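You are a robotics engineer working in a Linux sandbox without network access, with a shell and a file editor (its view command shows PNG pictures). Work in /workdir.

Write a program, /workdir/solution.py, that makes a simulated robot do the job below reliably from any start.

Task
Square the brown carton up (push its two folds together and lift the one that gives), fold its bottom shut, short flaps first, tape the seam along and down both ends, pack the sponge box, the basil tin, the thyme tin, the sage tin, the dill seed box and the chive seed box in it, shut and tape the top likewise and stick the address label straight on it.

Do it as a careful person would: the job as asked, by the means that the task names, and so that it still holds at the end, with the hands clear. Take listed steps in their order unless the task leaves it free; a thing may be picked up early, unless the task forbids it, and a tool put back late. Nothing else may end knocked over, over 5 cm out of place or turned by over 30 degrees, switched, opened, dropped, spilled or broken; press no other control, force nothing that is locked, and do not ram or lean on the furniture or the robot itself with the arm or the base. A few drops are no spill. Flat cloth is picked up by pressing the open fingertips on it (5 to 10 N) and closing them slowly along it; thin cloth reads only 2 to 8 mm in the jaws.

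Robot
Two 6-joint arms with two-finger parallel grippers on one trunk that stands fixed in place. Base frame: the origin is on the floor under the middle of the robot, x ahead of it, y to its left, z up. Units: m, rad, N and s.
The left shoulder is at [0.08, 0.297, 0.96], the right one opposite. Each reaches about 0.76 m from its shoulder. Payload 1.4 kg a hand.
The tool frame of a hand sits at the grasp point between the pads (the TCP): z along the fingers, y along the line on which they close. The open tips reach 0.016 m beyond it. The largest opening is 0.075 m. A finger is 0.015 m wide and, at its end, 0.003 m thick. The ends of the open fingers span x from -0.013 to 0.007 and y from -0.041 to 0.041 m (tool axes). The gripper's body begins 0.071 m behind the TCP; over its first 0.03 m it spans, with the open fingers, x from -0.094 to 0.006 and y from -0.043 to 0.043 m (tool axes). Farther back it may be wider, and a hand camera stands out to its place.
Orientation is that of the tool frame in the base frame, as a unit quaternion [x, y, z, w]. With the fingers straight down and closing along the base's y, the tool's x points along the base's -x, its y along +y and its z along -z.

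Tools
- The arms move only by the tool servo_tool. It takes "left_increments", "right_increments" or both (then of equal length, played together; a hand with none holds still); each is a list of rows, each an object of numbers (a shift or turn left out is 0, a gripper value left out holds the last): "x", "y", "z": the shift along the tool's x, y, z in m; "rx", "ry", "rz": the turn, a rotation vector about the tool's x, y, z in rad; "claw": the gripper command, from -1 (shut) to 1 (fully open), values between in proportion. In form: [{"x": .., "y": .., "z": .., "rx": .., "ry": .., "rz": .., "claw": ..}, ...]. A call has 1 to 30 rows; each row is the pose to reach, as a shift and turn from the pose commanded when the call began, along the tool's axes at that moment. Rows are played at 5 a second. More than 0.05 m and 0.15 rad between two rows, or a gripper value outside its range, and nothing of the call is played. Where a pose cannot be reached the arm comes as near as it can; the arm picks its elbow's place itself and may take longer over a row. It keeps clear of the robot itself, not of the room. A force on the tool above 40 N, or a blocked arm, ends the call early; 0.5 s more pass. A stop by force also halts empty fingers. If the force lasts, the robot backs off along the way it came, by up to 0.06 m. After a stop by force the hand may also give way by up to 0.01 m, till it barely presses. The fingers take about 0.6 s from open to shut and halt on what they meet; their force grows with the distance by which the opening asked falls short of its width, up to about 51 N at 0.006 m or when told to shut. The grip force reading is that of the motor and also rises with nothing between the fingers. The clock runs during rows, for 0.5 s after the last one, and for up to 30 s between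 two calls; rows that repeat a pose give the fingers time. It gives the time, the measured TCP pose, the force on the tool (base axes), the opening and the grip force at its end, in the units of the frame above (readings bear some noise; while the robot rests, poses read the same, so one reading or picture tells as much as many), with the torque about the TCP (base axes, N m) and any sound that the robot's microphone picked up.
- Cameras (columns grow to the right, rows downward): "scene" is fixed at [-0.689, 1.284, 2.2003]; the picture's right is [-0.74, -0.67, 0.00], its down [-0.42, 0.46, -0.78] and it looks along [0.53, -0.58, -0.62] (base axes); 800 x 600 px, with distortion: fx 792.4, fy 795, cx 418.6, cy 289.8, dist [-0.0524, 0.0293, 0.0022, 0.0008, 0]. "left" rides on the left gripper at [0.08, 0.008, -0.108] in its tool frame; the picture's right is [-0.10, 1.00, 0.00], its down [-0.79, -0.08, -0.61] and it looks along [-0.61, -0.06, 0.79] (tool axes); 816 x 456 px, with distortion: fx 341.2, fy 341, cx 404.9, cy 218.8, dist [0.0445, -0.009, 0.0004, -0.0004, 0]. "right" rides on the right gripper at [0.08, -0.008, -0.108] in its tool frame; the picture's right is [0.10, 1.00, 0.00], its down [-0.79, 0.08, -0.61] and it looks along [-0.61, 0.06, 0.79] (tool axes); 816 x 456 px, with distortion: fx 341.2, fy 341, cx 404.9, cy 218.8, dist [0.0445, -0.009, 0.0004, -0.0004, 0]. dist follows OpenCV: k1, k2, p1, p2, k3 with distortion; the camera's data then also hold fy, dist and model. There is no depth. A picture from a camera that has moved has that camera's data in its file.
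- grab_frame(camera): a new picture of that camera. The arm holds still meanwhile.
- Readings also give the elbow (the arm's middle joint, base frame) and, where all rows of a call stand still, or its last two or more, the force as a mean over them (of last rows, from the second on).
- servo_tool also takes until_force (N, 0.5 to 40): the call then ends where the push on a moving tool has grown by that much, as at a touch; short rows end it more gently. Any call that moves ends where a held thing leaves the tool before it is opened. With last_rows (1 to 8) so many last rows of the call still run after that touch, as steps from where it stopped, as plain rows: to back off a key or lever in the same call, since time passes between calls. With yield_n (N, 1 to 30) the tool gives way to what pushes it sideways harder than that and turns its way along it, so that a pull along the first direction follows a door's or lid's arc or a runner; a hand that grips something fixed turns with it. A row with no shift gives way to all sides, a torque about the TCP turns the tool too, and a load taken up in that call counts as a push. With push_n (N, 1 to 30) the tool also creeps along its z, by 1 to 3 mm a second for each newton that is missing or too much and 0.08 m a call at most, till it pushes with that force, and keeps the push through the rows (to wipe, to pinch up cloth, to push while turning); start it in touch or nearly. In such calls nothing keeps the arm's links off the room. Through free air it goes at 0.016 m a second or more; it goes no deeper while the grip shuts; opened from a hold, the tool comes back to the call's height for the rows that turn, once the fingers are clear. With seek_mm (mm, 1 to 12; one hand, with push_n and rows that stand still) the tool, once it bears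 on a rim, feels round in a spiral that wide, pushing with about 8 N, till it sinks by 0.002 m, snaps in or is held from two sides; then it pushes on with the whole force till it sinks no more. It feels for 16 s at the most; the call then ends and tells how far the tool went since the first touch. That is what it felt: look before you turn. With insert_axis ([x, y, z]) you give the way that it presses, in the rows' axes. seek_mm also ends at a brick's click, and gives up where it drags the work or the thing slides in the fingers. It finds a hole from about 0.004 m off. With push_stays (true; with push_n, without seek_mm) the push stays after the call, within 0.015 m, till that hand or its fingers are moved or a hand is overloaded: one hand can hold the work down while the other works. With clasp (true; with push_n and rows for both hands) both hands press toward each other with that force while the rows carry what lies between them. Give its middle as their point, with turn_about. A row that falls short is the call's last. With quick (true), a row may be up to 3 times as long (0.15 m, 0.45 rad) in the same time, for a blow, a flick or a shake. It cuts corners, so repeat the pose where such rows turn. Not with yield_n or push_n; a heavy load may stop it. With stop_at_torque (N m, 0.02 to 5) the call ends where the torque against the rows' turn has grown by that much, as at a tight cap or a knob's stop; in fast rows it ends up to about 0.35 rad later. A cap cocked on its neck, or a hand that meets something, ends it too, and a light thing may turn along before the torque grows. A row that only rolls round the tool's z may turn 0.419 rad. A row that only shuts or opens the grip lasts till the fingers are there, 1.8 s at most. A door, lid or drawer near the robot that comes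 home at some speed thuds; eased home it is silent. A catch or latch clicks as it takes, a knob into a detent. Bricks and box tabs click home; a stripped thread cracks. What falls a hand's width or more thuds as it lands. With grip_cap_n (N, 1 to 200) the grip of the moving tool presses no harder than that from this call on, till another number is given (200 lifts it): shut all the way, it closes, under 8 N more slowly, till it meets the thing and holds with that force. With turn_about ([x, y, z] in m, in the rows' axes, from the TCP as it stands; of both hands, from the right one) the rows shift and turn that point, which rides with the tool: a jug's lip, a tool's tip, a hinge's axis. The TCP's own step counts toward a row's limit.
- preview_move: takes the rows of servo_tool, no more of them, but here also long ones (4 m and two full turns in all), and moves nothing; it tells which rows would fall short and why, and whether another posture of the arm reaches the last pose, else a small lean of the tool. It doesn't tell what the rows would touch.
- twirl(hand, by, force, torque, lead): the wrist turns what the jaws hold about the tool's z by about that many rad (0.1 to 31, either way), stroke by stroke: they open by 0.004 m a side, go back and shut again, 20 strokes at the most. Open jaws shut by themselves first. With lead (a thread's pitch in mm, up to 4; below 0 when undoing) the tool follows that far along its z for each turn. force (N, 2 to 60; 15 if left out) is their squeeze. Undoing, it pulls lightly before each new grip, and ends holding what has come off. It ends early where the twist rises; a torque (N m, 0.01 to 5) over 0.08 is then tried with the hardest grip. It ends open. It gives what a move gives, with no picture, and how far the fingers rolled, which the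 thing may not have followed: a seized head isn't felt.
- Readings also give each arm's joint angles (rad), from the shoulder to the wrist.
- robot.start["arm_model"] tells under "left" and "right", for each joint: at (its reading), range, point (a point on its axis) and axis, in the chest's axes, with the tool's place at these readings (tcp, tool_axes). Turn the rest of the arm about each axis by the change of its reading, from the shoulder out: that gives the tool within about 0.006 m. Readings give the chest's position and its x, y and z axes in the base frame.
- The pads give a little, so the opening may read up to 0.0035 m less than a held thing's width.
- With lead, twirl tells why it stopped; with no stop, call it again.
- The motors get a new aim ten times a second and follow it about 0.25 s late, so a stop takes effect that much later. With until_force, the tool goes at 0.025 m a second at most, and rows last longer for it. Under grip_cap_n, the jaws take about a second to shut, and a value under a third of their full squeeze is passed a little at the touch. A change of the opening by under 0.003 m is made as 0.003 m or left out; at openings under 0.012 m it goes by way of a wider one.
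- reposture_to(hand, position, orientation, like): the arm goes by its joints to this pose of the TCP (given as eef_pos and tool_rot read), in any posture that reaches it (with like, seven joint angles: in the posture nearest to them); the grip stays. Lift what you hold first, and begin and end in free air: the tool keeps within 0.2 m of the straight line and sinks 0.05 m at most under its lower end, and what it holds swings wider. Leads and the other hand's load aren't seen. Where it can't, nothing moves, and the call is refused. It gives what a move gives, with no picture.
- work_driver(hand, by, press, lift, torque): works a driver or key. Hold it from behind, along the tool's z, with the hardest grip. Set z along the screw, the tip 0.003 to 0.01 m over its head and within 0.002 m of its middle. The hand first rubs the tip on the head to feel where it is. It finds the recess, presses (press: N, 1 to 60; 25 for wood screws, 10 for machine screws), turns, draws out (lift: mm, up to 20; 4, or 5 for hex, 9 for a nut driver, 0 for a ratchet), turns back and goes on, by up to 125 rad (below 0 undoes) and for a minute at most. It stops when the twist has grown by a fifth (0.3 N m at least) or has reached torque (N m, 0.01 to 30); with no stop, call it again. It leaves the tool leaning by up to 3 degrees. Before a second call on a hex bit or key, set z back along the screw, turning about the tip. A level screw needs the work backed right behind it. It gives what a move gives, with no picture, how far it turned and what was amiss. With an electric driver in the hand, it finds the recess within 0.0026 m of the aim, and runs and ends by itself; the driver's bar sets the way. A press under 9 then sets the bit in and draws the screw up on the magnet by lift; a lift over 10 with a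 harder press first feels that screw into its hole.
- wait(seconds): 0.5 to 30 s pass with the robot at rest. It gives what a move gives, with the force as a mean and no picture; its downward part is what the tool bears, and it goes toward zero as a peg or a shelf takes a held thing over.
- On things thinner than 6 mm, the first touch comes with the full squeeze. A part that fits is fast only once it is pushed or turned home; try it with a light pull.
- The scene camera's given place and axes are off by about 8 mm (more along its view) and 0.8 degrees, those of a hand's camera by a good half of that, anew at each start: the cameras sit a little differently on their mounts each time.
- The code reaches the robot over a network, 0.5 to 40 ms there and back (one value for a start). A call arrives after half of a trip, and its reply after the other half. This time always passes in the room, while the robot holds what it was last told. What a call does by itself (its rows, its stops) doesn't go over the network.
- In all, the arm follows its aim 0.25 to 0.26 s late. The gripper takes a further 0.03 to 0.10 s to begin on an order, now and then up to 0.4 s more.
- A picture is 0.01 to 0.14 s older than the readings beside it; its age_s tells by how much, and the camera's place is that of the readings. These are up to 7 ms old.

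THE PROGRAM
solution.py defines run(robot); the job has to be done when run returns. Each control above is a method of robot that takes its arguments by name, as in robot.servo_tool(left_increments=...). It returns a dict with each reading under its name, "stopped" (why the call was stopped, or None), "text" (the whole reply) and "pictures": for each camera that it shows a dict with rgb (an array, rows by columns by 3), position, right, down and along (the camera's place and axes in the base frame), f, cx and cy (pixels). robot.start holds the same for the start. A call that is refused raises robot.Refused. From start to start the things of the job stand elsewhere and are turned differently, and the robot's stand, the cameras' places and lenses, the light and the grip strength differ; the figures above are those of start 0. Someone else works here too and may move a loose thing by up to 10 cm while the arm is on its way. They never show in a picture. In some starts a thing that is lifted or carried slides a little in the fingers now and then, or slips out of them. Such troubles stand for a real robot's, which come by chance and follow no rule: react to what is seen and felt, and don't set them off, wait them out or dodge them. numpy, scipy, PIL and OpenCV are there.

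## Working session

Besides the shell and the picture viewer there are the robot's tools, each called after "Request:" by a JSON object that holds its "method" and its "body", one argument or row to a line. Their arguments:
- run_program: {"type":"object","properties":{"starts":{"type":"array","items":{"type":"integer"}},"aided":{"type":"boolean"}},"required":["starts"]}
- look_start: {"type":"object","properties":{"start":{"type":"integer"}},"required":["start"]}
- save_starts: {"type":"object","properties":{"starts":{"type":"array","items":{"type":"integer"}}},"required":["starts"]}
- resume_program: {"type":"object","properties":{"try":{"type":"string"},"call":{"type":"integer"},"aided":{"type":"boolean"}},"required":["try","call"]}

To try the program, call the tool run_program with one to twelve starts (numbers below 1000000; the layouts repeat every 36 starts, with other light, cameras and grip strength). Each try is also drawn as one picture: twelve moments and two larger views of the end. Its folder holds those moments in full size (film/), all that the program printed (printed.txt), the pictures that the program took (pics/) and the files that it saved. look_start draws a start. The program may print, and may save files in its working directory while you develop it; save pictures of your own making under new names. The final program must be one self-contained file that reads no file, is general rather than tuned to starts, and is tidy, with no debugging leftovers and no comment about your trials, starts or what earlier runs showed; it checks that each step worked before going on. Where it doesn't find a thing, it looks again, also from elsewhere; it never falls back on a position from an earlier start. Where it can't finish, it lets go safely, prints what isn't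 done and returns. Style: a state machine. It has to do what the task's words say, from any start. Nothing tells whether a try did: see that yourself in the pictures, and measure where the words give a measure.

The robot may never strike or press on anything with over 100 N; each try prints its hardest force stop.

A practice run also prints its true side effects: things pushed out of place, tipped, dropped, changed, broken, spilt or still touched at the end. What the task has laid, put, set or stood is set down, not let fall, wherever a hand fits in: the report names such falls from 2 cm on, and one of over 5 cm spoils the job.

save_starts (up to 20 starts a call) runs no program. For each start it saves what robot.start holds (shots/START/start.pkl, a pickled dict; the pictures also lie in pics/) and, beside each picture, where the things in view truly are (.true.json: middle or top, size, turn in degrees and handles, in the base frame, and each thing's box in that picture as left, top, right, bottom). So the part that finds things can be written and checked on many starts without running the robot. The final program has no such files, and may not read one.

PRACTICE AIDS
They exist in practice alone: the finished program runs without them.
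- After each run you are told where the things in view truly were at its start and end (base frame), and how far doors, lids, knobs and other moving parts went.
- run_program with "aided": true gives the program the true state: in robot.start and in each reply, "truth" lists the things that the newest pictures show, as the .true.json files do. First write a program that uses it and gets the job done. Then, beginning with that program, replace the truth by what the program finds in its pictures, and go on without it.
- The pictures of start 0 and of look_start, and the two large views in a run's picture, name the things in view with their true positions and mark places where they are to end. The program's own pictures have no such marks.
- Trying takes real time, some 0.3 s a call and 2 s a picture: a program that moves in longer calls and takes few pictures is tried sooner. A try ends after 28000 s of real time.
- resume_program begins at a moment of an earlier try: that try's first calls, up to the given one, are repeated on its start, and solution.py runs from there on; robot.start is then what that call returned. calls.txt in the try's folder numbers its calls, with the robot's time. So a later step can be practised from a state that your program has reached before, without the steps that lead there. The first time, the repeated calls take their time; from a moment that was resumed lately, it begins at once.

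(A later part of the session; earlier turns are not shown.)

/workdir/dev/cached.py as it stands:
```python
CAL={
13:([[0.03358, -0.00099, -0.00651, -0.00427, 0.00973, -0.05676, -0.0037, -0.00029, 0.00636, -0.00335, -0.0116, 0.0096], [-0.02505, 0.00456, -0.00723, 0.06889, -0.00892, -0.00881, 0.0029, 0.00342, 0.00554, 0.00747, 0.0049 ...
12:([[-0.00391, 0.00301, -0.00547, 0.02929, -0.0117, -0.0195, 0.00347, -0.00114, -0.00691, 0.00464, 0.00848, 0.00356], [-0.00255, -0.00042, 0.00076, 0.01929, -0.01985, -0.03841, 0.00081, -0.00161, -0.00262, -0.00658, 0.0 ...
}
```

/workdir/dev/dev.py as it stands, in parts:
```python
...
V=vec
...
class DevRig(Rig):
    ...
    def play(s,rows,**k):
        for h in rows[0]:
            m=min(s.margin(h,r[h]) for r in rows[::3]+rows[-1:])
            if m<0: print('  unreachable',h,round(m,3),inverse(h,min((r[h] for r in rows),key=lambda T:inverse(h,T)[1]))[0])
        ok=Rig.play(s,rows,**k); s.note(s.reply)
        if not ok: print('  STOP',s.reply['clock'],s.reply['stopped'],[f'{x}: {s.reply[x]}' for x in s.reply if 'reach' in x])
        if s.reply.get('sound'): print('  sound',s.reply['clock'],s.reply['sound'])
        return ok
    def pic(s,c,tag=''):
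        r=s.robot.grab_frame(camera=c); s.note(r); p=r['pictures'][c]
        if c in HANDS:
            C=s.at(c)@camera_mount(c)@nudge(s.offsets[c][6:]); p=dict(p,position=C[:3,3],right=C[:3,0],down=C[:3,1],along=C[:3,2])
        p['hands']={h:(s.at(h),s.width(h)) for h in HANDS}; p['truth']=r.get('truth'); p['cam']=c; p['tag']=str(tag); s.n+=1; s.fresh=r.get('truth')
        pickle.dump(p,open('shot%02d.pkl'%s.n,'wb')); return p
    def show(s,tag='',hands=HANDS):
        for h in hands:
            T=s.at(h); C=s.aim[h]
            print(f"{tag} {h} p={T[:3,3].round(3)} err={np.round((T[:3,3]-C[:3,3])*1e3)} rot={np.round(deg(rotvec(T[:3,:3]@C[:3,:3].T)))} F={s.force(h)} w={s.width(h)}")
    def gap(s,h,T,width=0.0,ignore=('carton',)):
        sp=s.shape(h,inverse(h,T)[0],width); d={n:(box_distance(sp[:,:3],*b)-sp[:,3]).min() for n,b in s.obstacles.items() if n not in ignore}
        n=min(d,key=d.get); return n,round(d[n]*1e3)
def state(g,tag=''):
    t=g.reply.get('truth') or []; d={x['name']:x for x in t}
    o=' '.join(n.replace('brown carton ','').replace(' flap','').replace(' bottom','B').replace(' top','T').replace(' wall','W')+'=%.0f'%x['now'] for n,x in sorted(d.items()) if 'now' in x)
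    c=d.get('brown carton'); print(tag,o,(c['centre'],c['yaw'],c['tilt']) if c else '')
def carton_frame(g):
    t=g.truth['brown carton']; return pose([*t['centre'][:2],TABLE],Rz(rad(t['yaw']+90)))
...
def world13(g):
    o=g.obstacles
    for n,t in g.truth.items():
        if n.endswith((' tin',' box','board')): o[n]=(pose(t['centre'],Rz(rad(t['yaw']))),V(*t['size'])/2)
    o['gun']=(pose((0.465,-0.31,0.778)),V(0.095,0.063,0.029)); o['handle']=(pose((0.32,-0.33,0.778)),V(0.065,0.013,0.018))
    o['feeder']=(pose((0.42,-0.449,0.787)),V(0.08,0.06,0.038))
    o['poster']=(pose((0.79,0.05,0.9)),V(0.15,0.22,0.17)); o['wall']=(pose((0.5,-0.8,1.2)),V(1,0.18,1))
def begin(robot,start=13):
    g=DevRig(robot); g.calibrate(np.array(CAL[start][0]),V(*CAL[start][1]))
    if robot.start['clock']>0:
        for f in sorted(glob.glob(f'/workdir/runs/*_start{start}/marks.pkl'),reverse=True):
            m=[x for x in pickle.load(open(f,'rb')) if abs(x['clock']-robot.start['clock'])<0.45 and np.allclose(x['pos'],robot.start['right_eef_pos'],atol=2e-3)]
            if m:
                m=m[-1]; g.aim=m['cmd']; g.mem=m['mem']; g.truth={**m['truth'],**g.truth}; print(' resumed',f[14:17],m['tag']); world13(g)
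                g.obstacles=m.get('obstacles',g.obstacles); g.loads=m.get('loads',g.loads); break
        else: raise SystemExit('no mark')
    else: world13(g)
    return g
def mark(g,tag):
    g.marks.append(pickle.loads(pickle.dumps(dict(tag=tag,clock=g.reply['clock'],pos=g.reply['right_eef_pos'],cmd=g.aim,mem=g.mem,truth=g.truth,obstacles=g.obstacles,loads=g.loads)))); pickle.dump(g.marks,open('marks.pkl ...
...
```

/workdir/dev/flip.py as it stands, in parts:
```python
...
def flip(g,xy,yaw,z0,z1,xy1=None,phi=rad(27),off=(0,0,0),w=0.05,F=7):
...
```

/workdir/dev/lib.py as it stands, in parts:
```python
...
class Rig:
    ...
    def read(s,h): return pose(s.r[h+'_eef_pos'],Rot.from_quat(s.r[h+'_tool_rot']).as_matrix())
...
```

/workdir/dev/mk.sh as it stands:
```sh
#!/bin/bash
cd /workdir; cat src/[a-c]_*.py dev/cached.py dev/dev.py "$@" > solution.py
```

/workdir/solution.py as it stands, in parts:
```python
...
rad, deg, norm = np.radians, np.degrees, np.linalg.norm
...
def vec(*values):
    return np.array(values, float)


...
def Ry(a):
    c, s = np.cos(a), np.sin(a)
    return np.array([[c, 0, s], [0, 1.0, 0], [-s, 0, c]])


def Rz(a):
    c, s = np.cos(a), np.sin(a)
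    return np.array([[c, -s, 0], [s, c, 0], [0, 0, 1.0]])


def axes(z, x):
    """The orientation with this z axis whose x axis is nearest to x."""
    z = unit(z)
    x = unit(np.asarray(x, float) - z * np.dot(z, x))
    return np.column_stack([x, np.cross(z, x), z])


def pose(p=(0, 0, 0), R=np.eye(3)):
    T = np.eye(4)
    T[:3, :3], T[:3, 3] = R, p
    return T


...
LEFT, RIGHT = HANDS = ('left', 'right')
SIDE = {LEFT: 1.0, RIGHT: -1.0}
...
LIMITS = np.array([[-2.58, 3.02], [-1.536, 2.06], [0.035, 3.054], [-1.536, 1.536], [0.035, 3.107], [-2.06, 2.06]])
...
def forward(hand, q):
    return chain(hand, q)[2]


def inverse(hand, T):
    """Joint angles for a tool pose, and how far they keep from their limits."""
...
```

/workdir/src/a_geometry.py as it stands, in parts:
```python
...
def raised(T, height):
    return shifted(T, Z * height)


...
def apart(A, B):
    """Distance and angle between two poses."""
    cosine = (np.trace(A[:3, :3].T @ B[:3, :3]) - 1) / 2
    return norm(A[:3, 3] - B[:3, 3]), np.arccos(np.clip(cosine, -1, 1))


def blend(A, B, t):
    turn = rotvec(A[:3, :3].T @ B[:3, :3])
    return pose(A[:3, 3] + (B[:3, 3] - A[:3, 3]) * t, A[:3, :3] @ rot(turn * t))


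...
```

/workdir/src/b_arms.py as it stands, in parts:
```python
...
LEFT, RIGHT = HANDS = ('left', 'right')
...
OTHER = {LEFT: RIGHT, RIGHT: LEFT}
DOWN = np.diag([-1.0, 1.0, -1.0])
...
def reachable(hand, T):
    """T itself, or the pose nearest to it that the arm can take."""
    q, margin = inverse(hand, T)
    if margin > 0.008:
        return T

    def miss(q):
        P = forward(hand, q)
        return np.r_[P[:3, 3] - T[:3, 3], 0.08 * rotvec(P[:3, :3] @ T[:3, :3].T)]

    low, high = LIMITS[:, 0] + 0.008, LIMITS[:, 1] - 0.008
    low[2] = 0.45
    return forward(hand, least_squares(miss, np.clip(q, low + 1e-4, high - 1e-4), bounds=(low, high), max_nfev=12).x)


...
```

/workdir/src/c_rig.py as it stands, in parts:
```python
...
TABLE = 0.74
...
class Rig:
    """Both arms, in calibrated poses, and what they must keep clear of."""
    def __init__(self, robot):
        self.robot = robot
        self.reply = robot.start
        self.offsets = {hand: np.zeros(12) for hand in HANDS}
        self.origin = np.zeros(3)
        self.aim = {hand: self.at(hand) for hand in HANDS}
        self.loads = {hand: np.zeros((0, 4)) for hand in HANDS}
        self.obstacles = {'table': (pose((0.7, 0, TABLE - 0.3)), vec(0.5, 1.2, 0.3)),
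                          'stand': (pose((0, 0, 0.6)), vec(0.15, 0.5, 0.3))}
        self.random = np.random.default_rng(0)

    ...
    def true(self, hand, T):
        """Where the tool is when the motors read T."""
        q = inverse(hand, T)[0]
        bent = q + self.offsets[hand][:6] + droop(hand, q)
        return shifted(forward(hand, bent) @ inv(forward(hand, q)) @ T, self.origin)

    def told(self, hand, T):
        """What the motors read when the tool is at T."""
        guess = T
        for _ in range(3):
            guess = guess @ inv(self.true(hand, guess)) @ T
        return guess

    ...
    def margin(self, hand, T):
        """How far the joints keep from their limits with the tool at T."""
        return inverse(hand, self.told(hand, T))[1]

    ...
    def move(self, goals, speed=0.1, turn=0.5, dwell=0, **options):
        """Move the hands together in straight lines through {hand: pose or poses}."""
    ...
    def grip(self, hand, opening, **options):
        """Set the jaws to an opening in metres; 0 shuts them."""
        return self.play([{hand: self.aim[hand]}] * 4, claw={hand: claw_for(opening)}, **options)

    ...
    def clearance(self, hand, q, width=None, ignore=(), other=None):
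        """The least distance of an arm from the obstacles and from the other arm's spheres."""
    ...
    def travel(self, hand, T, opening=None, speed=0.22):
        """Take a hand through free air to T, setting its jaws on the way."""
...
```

View /tmp/m.png

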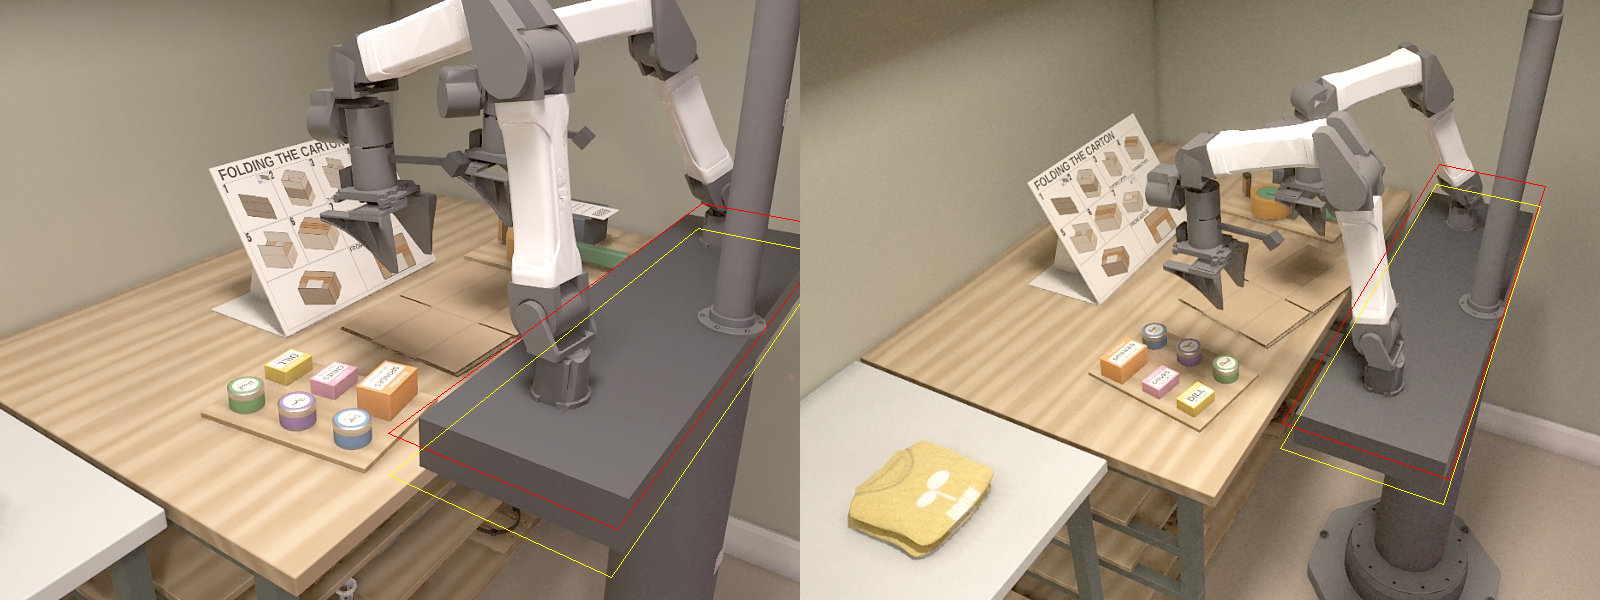

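```bash
cd /workdir; python3 - <<'E'
s=open('src/c_rig.py').read()
s=s.replace("""'stand': (pose((0, 0, 0.6)), vec(0.15, 0.5, 0.3))}""","""'stand': (pose((0, 0, 0.868)), vec(0.14, 0.48, 0.028)),
                          'column': (pose((0, 0, 0.5)), vec(0.1, 0.1, 0.35)),
                          'mast': (pose((-0.04, 0, 1.3)), vec(0.03, 0.03, 0.4))}""")
open('src/c_rig.py','w').write(s)
s=open('dev/dev.py').read()
s=s.replace("o['poster']=(pose((0.79,0.05,0.9)),V(0.15,0.22,0.17));","o['poster']=(pose((0.59,0.095,0.74),Rz(rad(16))@Ry(0.33))@pose((0.1,0,0.15)),V(0.1,0.22,0.16));")
s=s.replace("g.obstacles=m.get('obstacles',g.obstacles);","g.obstacles={**m.get('obstacles',{}),**{k:g.obstacles[k] for k in ('stand','column','mast','poster')}} if 'obstacles' in m else g.obstacles;")
open('dev/dev.py','w').write(s)
E
cat >> dev/flip.py <<'E'
def flap_grip(h,C,az,cam,turn=0.0,y=0.0,bend=0.0,depth=0.012):
    """C: box centre, near flap is on top toward -X"""
    s=SIDE[h]; z=V(np.cos(az),-s*np.sin(az),0); x=V(-np.sin(az),-s*np.cos(az),0)*cam
    return C@pose(R=Ry(turn))@pose((-0.05,0,0.0768),Ry(bend))@pose((-0.075+depth,s*y,0),axes(z,x))
E
dev/mk.sh dev/flip.py; cat > /tmp/scan.py <<'E'
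exec(open('/workdir/solution.py').read())
class R: start={h+k:v for h in HANDS for k,v in (('_eef_pos',[.3,0,1]),('_tool_rot',[0,1,0,0]),('_gripper_width',0.03))}
g=Rig(R); h=LEFT
def ok(T):
    q,m=inverse(h,T); return m>0.03 and g.clearance(h,q)>0.01
for cam in (1,-1):
 for az in (20,35,50):
  for y in (0.0,-0.06):
    s=''
    for cx,cy in ((0.39,0),(0.44,0),(0.52,0),(0.44,0.1),(0.44,-0.1)):
        s+=' '+''.join('#' if ok(flap_grip(h,pose((cx,cy,TABLE+(0.0785 if t<20 else 0.15 if t<80 else 0.128))),rad(az),cam,rad(t),y)) else '.' for t in range(0,101,10))
    print('%2d %d %5.2f'%(cam,az,y),s)
E
python3 /tmp/scan.py
```

```text
 1 20  0.00  ..#........ .####...... .#######... ..########. .##........
 1 20 -0.06  ..#........ .##........ .####...... ..#######.. .##........
 1 35  0.00  ..####....# ..########. .#######... ..########. .###.......
 1 35 -0.06  ..##....... .####...... .######.... ..########. .###.......
 1 50  0.00  ..####..... ..######### .########.. ..######### .####......
 1 50 -0.06  ..###...... .####...... .#####..... ..######### .###.......
-1 20  0.00  .########.. .#######... .######.... .########.. .######....
-1 20 -0.06  .#######... .######.... ######..... .########.. .####......
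-1 35  0.00  ..########. .########.. .######.... ..########. .#######...
-1 35 -0.06  ..#######.. .#######... .######.... .########.. .######....
-1 50  0.00  ..######### ..########. .#######... ..########. .########..
-1 50 -0.06  ..########. .########.. .#######... ..########. .#######...
```

```bash
cd /workdir; sed -i 's/for az in (20,35,50)/for az in (55,65,75)/; s/for y in (0.0,-0.06)/for y in (0.05,0.0)/' /tmp/scan.py; python3 /tmp/scan.py
```

```text
 1 55  0.05  ..######### ..######### .########.. ..########. .####......
 1 55  0.00  ..####..... ..######... .########.. ..######### .####......
 1 65  0.05  ..######### ..######### .########.. ..######### .####......
 1 65  0.00  ..###...... ..####..... .######.... ..######### .###.......
 1 75  0.05  ..####..... ..#####.... .#######... .########## .###.......
 1 75  0.00  ..###...... ..###...... #####...... ..######### .###.......
-1 55  0.05  ..######### ..########. .########.. ..########. .#########.
-1 55  0.00  ..######### ..########. .#######... ..########. .########..
-1 65  0.05  ..######### ..######### ..#######.. ..########. ..#########
-1 65  0.00  ..######### ..######### .########.. ..######### .#########.
-1 75  0.05  ..######### ..######### ..#######.. ..########. ..#########
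-1 75  0.00  ..######### ..######### .#########. ..######### .##########
```

```bash
cd /workdir; cat >> dev/flip.py <<'E'
def stand_up(g,C,goal,end_h=0.125):
    h=LEFT; G=lambda B,t=0,**k:flap_grip(h,B,rad(65),-1,t,0.03,**k)
    B0=raised(C,0.0785); T=G(B0)
    print(g.gap(h,T,0.04),g.margin(h,T))
    g.travel(h,G(B0,depth=-0.035),0.045); g.move({h:T},speed=0.05,dwell=1); g.show('at',[h]); g.grip(h,0); g.show('grip',[h]); state(g)
    P=[]
    for t in np.linspace(0,1,7):
        a=t*np.pi/2; P.append(G(raised(blend(C,goal,t),0.0785*np.cos(a)+end_h*np.sin(a)+0.012),a))
    g.move({h:P[:4]},speed=0.08); state(g); g.move({h:P[4:]},speed=0.08,dwell=1); state(g); g.show('turned',[h]); g.pic('scene')
    g.move({h:G(raised(goal,end_h-0.002),np.pi/2)},speed=0.03,dwell=1); state(g); g.show('down',[h])
    g.grip(h,0.04); state(g); g.move({h:G(raised(goal,end_h),np.pi/2,depth=-0.04)}); state(g)
E
cat > dev/e10.py <<'E'
def run(robot):
    g=begin(robot); C=carton_frame(g); g.obstacles['carton']=(raised(C,0.08),V(0.125,0.12,0.08))
    g.travel(RIGHT,pose((0.33,-0.3,0.98),DOWN))
    goal=pose((0.41,0.0,TABLE),Rz(rad(15)))
    stand_up(g,C,goal)
    g.obstacles['carton']=(raised(goal,0.125),V(0.08,0.115,0.125))
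    g.travel(LEFT,pose((0.33,0.3,0.98),DOWN))
    g.pic('scene'); state(g); mark(g,'stood')
E
dev/mk.sh dev/flip.py dev/e10.py
```

```text
(no output)
```

Request:
{"method": "resume_program", "body": {
  "try": "016_start13",
  "call": 26,
  "aided": true
}}

```text
start 13: the program ran to its end; ended at 71 s after 13 calls; force stops 0; side effects: none; picture: runs/037_start13/film.png
truly, at the start (base frame, m): brown carton middle [0.397, 0.074, 0.742], turned -80.0 degrees; sponge box middle [0.458, 0.271, 0.77], turned 175.0 degrees; brown carton inside top [0.353, 0.067, 0.818], turned -80.0 degrees; basil tin middle [0.385, 0.453, 0.765], turned 164.0 degrees; thyme tin middle [0.373, 0.366, 0.765], turned 172.0 degrees; sage tin middle [0.361, 0.279, 0.765], turned -180.0 degrees; dill seed box middle [0.482, 0.442, 0.761], turned 169.0 degrees; chive seed box middle [0.471, 0.36, 0.761], turned 172.0 degrees; address label middle [0.402, -0.449, 0.824], turned -90.0 degrees; brown carton front bottom flap middle [0.309, 0.059, 0.742], turned to 0.0 degrees (shut 90.0, open 0.0); brown carton left bottom flap middle [0.307, 0.094, 0.748], turned to 0.0 degrees (shut 90.0, open 0.0); brown carton back bottom flap middle [0.334, -0.089, 0.751], turned to 0.0 degrees (shut 90.0, open 0.0); goods board middle [0.423, 0.359, 0.744], turned 172.0 degrees; brown carton left wall middle [0.391, 0.109, 0.748], turned to 2.0 degrees (shut 90.0, open 0.0); brown carton back wall middle [0.422, -0.074, 0.751], turned to 178.0 degrees (shut 90.0, open 0.0); brown carton left top flap middle [0.474, 0.123, 0.748], turned to 0.0 degrees (shut 90.0, open 0.0)
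truly, at the end (base frame, m): brown carton middle [0.429, -0.022, 0.742], turned -84.0 degrees; sponge box middle [0.458, 0.272, 0.77], turned 175.0 degrees; basil tin middle [0.385, 0.453, 0.765], turned 164.0 degrees; thyme tin middle [0.373, 0.366, 0.765], turned 172.0 degrees; sage tin middle [0.362, 0.279, 0.765], turned -180.0 degrees; dill seed box middle [0.482, 0.442, 0.761], turned 170.0 degrees; chive seed box middle [0.471, 0.361, 0.761], turned 172.0 degrees; address label middle [0.402, -0.449, 0.824], turned -90.0 degrees; green tape gun middle [0.406, -0.313, 0.778], turned 0.0 degrees; brown carton right bottom flap middle [0.356, -0.148, 0.818], turned to -0.1 degrees (shut 90.0, open 0.0); brown carton right wall middle [0.441, -0.139, 0.818], turned to 85.0 degrees (shut 90.0, open 0.0); tape board middle [0.407, -0.381, 0.744], turned -90.0 degrees; label feeder middle [0.428, -0.449, 0.786], turned -90.0 degrees; goods board middle [0.423, 0.359, 0.744], turned 172.0 degrees; brown carton back bottom flap middle [0.342, -0.043, 0.894], turned to 1.4 degrees (shut 90.0, open 0.0); brown carton left bottom flap middle [0.334, 0.075, 0.819], turned to 0.0 degrees (shut 90.0, open 0.0)
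truly, parts that move: brown carton front bottom flap turns from 90 (shut) to 0 (open) degrees: 0 at the start, 0 to 5.5 on the way, 1.3 at the end; brown carton left bottom flap turns from 90 (shut) to 0 (open) degrees: 0 at the start, 0 to 0 on the way, 0 at the end; brown carton back bottom flap turns from 90 (shut) to 0 (open) degrees: 0 at the start, 0 to 8.6 on the way, 1.4 at the end; brown carton left wall turns from 90 (shut) to 0 (open) degrees: 2 at the start, 2 to 90.4 on the way, 85 at the end; brown carton back wall turns from 90 (shut) to 0 (open) degrees: 178 at the start, 89.6 to 178 on the way, 95 at the end; brown carton left top flap turns from 90 (shut) to 0 (open) degrees: 0 at the start, 0 to 0 on the way, 0 at the end; brown carton right wall turns from 90 (shut) to 0 (open) degrees: 85 at the start, 85 to 90.4 on the way, 85 at the end; brown carton right bottom flap turns from 90 (shut) to 0 (open) degrees: -0 at the start, -0.1 to -0 on the way, -0.1 at the end
 resumed 016 over
('stand', -46) -0.5138526524471385
  unreachable left -0.514 [ 1.074   0.8289  2.8232 -2.0813  1.65   -1.5708]
at left p=[ 0.293 -0.015  0.912] err=[-1. -3. 13.] rot=[-3. -1. -1.] F=[-2.3  1.3  1. ] w=0.0444
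grip left p=[ 0.293 -0.012  0.901] err=[-1. -0.  2.] rot=[-0. -0.  0.] F=[-0.3  0.9  3.4] w=0.0
 backB=1 backW=95 frontB=1 leftB=0 leftW=85 rightB=-0 rightW=85 ([0.429, -0.022, 0.742], -84.0, 0)
  unreachable left -0.231 [ 1.074   0.7442  2.8435 -2.0168  1.65   -1.5708]
 backB=1 backT=0 backW=95 leftB=0 leftW=85 rightB=-0 rightW=85 ([0.429, -0.022, 0.742], -84.0, 0)
 backB=1 backT=0 backW=95 leftB=0 leftT=0 leftW=85 rightB=-0 ([0.429, -0.022, 0.742], -84.0, 0)
turned left p=[0.478 0.049 0.991] err=[1. 0. 1.] rot=[ 0. -1. -0.] F=[-5.   0.3 -0.5] w=0.0
 backB=1 backT=0 backW=95 leftB=0 leftT=0 leftW=85 rightB=-0 ([0.429, -0.022, 0.742], -84.0, 0)
down left p=[0.476 0.049 0.977] err=[-1.  0.  1.] rot=[ 0. -0. -0.] F=[ 0.1 -0.5  1.9] w=0.0
 backB=1 backT=0 backW=95 leftB=0 leftT=0 leftW=85 rightB=-0 ([0.429, -0.022, 0.742], -84.0, 0)
 backB=1 backT=0 backW=95 leftT=0 leftW=85 rightB=-0 rightW=85 ([0.429, -0.022, 0.742], -84.0, 0)
 backB=1 leftB=0 rightB=-0 rightW=85 ([0.429, -0.022, 0.742], -84.0, 0)
MARK stood 71.0
```

```bash
cd /workdir; cat > /tmp/scan.py <<'E'
exec(open('/workdir/solution.py').read())
class R: start={h+k:v for h in HANDS for k,v in (('_eef_pos',[.3,0,1]),('_tool_rot',[0,1,0,0]),('_gripper_width',0.03))}
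g=Rig(R)
def cost(h,cx,cy,yaw,az,cam,y,endh):
    w=[]
    for t,z in ((0,0.0785),(45,0.155),(95,endh)):
        T=flap_grip(h,pose((cx,cy,TABLE+z),Rz(rad(yaw))),rad(az),cam,rad(t),y)
        q,m=inverse(h,T); lo=np.maximum(LIMITS[:,0]+0.07-q,q-LIMITS[:,1]+0.07).max()
        if lo>0:
            P=forward(h,np.clip(q,LIMITS[:,0]+0.07,LIMITS[:,1]-0.07)); P[:3,3]=T[:3,3]; q=inverse(h,P)[0]
            e=deg(np.arccos(np.clip(P[:3,1]@T[:3,1],-1,1)))
        else: e=0
        if g.clearance(h,q)<0.012: e=99
        w.append(round(e))
    return w
for cx in (0.40,0.44,0.5):
  for cy in (-0.1,0,0.1):
    o=''
    for yaw in (0,10,20,30):
        r=min(((max(c),h[0],az,cam,y) for h in HANDS for az in (20,35,50,60,70) for cam in (1,-1) for y in (-0.06,0,0.06) if y+0.025*np.tan(rad(az))<0.106 for c in [cost(h,cx,cy,yaw,az,cam,y,0.125)]))
        o+=' %28s'%str(r)
    print(cx,cy,o)
E
python3 /tmp/scan.py
```

```text
0.4 -0.1          (16, 'l', 60, -1, 0)      (29, 'r', 70, 1, -0.06)      (24, 'r', 70, 1, -0.06)       (29, 'r', 35, 1, 0.06)
0.4 0      (21, 'l', 50, -1, -0.06)      (18, 'r', 70, 1, -0.06)      (16, 'r', 70, 1, -0.06)      (14, 'r', 70, 1, -0.06)
0.4 0.1          (16, 'r', 60, -1, 0)     (11, 'r', 70, -1, -0.06)           (7, 'r', 70, 1, 0)       (1, 'r', 70, 1, -0.06)
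0.44 -0.1          (12, 'l', 60, -1, 0)      (18, 'l', 60, -1, 0.06)      (22, 'r', 60, 1, -0.06)          (26, 'r', 35, 1, 0)
0.44 0       (17, 'l', 20, 1, -0.06)      (11, 'r', 70, 1, -0.06)       (9, 'r', 70, 1, -0.06)      (16, 'r', 60, 1, -0.06)
0.44 0.1          (12, 'r', 60, -1, 0)      (8, 'r', 70, -1, -0.06)           (1, 'r', 70, 1, 0)       (0, 'r', 70, 1, -0.06)
0.5 -0.1       (0, 'l', 35, -1, -0.06)      (0, 'l', 35, -1, -0.06)      (0, 'l', 20, -1, -0.06)          (0, 'l', 20, -1, 0)
0.5 0       (10, 'l', 50, 1, -0.06)      (0, 'l', 35, -1, -0.06)      (0, 'l', 35, -1, -0.06)      (0, 'l', 35, -1, -0.06)
0.5 0.1       (0, 'r', 35, -1, -0.06)      (0, 'r', 35, -1, -0.06)       (0, 'r', 50, 1, -0.06)      (0, 'l', 35, -1, -0.06)
```

```bash
cd /workdir; sed -i 's/0.08 \* rotvec(P/0.015 * rotvec(P/; s/max_nfev=12/max_nfev=25/' src/b_arms.py; python3 - <<'E'
s=open('/workdir/dev/flip.py').read()
s=s[:s.index('def stand_up')]+'''
def stand_up(g,C,goal,end_h=0.125):
    def path(h,az,cam,y,n=7):
        G=lambda B,t=0,**k:flap_grip(h,B,rad(az),cam,t,y,**k); B0=raised(C,0.0785)
        P=[G(B0,depth=-0.035),G(B0)]
        for t in np.linspace(0,1,n)[1:]:
            a=t*np.pi/2; P.append(G(raised(blend(C,goal,t),0.0785*np.cos(a)+end_h*np.sin(a)+0.012),a+0.1*t))
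        return P+[G(raised(goal,end_h-0.002),np.pi/2+0.05),G(raised(goal,end_h),np.pi/2,depth=-0.04)]
    def cost(h,*k):
        c=0
        for T in path(h,*k,n=3)[1:-2]:
            P=g.true(h,reachable(h,g.told(h,T))); c=max(c,np.arccos(np.clip(P[:3,1]@T[:3,1],-1,1))+0.3*apart(P,T)[1]+20*max(0,0.015-g.clearance(h,inverse(h,P)[0],0.03,ignore=('carton',))))
        return c
    t0=time.time(); c,h,*k=min((cost(h,az,cam,y),h,az,cam,y) for h in HANDS for az in (20,40,60) for cam in (1,-1) for y in (-0.05,0.0,0.05)); print(deg(c),h,k,time.time()-t0)
    P=path(h,*k); o=OTHER[h]
    g.travel(o,pose((0.33,0.3*SIDE[o],0.98),DOWN))
    g.travel(h,P[0],0.045); g.move({h:P[1]},speed=0.05,dwell=1); g.show('at',[h]); g.grip(h,0); g.show('grip',[h]); state(g)
    g.move({h:P[2:5]},speed=0.08); state(g); g.move({h:P[5:8]},speed=0.08,dwell=1); state(g); g.show('turned',[h]); g.pic('scene')
    g.move({h:P[8]},speed=0.03,dwell=1); state(g); g.show('down',[h])
    g.grip(h,0.04); state(g); g.move({h:P[9]}); state(g)
    g.obstacles['carton']=(raised(goal,0.125),V(0.08,0.115,0.125))
    g.travel(h,pose((0.33,0.3*SIDE[h],0.98),DOWN))
'''
open('/workdir/dev/flip.py','w').write(s)
s=open('/workdir/dev/dev.py').read()
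s=s.replace("if m<0: print('  unreachable',h,round(m,3),inverse(h,min((r[h] for r in rows),key=lambda T:inverse(h,T)[1]))[0])","if m<-0.02: print('  limit',h,round(m,2))")
open('/workdir/dev/dev.py','w').write(s)
E
cat > dev/e10.py <<'E'
def run(robot):
    g=begin(robot); C=carton_frame(g); g.obstacles['carton']=(raised(C,0.08),V(0.125,0.12,0.08))
    stand_up(g,C,pose((0.41,0.0,TABLE),Rz(rad(15))))
    g.pic('scene'); state(g); mark(g,'stood')
E
dev/mk.sh dev/flip.py dev/e10.py
```

```text
(no output)
```

Request:
{"method": "resume_program", "body": {
  "try": "016_start13",
  "call": 26,
  "aided": true
}}

```text
start 13: the program crashed; ended at 45 s after 1 calls; force stops 0; side effects: none; picture: runs/038_start13/film.png
truly, at the start (base frame, m): brown carton middle [0.397, 0.074, 0.742], turned -80.0 degrees; sponge box middle [0.458, 0.271, 0.77], turned 175.0 degrees; brown carton inside top [0.353, 0.067, 0.818], turned -80.0 degrees; basil tin middle [0.385, 0.453, 0.765], turned 164.0 degrees; thyme tin middle [0.373, 0.366, 0.765], turned 172.0 degrees; sage tin middle [0.361, 0.279, 0.765], turned -180.0 degrees; dill seed box middle [0.482, 0.442, 0.761], turned 169.0 degrees; chive seed box middle [0.471, 0.36, 0.761], turned 172.0 degrees; address label middle [0.402, -0.449, 0.824], turned -90.0 degrees; brown carton front bottom flap middle [0.309, 0.059, 0.742], turned to 0.0 degrees (shut 90.0, open 0.0); brown carton left bottom flap middle [0.307, 0.094, 0.748], turned to 0.0 degrees (shut 90.0, open 0.0); brown carton back bottom flap middle [0.334, -0.089, 0.751], turned to 0.0 degrees (shut 90.0, open 0.0); goods board middle [0.423, 0.359, 0.744], turned 172.0 degrees; brown carton left wall middle [0.391, 0.109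, 0.748], turned to 2.0 degrees (shut 90.0, open 0.0); brown carton back wall middle [0.422, -0.074, 0.751], turned to 178.0 degrees (shut 90.0, open 0.0); brown carton left top flap middle [0.474, 0.123, 0.748], turned to 0.0 degrees (shut 90.0, open 0.0)
truly, at the end (base frame, m): brown carton middle [0.409, -0.024, 0.742], turned -82.0 degrees; sponge box middle [0.458, 0.272, 0.77], turned 175.0 degrees; basil tin middle [0.385, 0.453, 0.765], turned 164.0 degrees; thyme tin middle [0.373, 0.366, 0.765], turned 172.0 degrees; sage tin middle [0.362, 0.279, 0.765], turned -180.0 degrees; dill seed box middle [0.482, 0.442, 0.761], turned 170.0 degrees; chive seed box middle [0.471, 0.361, 0.761], turned 172.0 degrees; address label middle [0.402, -0.449, 0.824], turned -90.0 degrees; green tape gun middle [0.406, -0.313, 0.778], turned 0.0 degrees; brown carton right wall middle [0.426, -0.141, 0.818], turned to 85.0 degrees (shut 90.0, open 0.0); brown carton right bottom flap middle [0.342, -0.153, 0.818], turned to -0.0 degrees (shut 90.0, open 0.0); brown carton right top flap middle [0.51, -0.13, 0.818], turned to -0.0 degrees (shut 90.0, open 0.0); tape board middle [0.407, -0.381, 0.744], turned -90.0 degrees; label feeder middle [0.428, -0.449, 0.786], turned -90.0 degrees; brown carton back wall middle [0.411, -0.037, 0.895], turned to 95.0 degrees (shut 90.0, open 0.0); brown carton back bottom flap middle [0.323, -0.049, 0.895], turned to 0.0 degrees (shut 90.0, open 0.0)
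truly, parts that move: brown carton front bottom flap turns from 90 (shut) to 0 (open) degrees: 0 at the start, 0 to 0 on the way, 0 at the end; brown carton left bottom flap turns from 90 (shut) to 0 (open) degrees: 0 at the start, 0 to 0 on the way, 0 at the end; brown carton back bottom flap turns from 90 (shut) to 0 (open) degrees: 0 at the start, 0 to 0 on the way, 0 at the end; brown carton left wall turns from 90 (shut) to 0 (open) degrees: 2 at the start, 2 to 2 on the way, 2 at the end; brown carton back wall turns from 90 (shut) to 0 (open) degrees: 178 at the start, 95 to 178 on the way, 95 at the end; brown carton left top flap turns from 90 (shut) to 0 (open) degrees: 0 at the start, 0 to 0 on the way, 0 at the end; brown carton right wall turns from 90 (shut) to 0 (open) degrees: 85 at the start, 85 to 85 on the way, 85 at the end; brown carton right bottom flap turns from 90 (shut) to 0 (open) degrees: -0 at the start, -0 to -0 on the way, -0 at the end
 resumed 016 over
11.392295770384793 right [60, 1, 0.05] 0.8065752983093262
Traceback (most recent call last):
  File "solution.py", line 542, in run
    stand_up(g,C,pose((0.41,0.0,TABLE),Rz(rad(15))))
    ~~~~~~~~^^^^^^^^^^^^^^^^^^^^^^^^^^^^^^^^^^^^^^^^
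  File "solution.py", line 534, in stand_up
    g.travel(h,P[0],0.045); g.move({h:P[1]},speed=0.05,dwell=1); g.show('at',[h]); g.grip(h,0); g.show('grip',[h]); state(g)
    ~~~~~~~~^^^^^^^^^^^^^^
  File "solution.py", line 406, in travel
    raise Trouble(f'no free way for the {hand} hand')
<run_path>.Trouble: no free way for the right hand
```

```bash
cd /workdir; ls; ls dev src; ls runs | tail -10
```

```text
dev
pics
runs
shots
solution.py
src
start0
dev:
ba.py
ba2.py
ba3.py
base0.py
cached.py
cal.py
cal12.pkl
cal13.pkl
dev.py
e1.py
e10.py
e11.py
e2.py
e3.py
e4.py
e5.py
e6.py
e7.py
e8.py
e9.py
flip.py
fm.py
gun.py
lib.py
mk.sh
mont.py
rr.sh
sm.py
sq.py
tools.py
vis.py

src:
a_geometry.py
b_arms.py
c_rig.py
029_start13
030_start13
031_start13
032_start13
033_start13
034_start13
035_start13
036_start13
037_start13
038_start13
```

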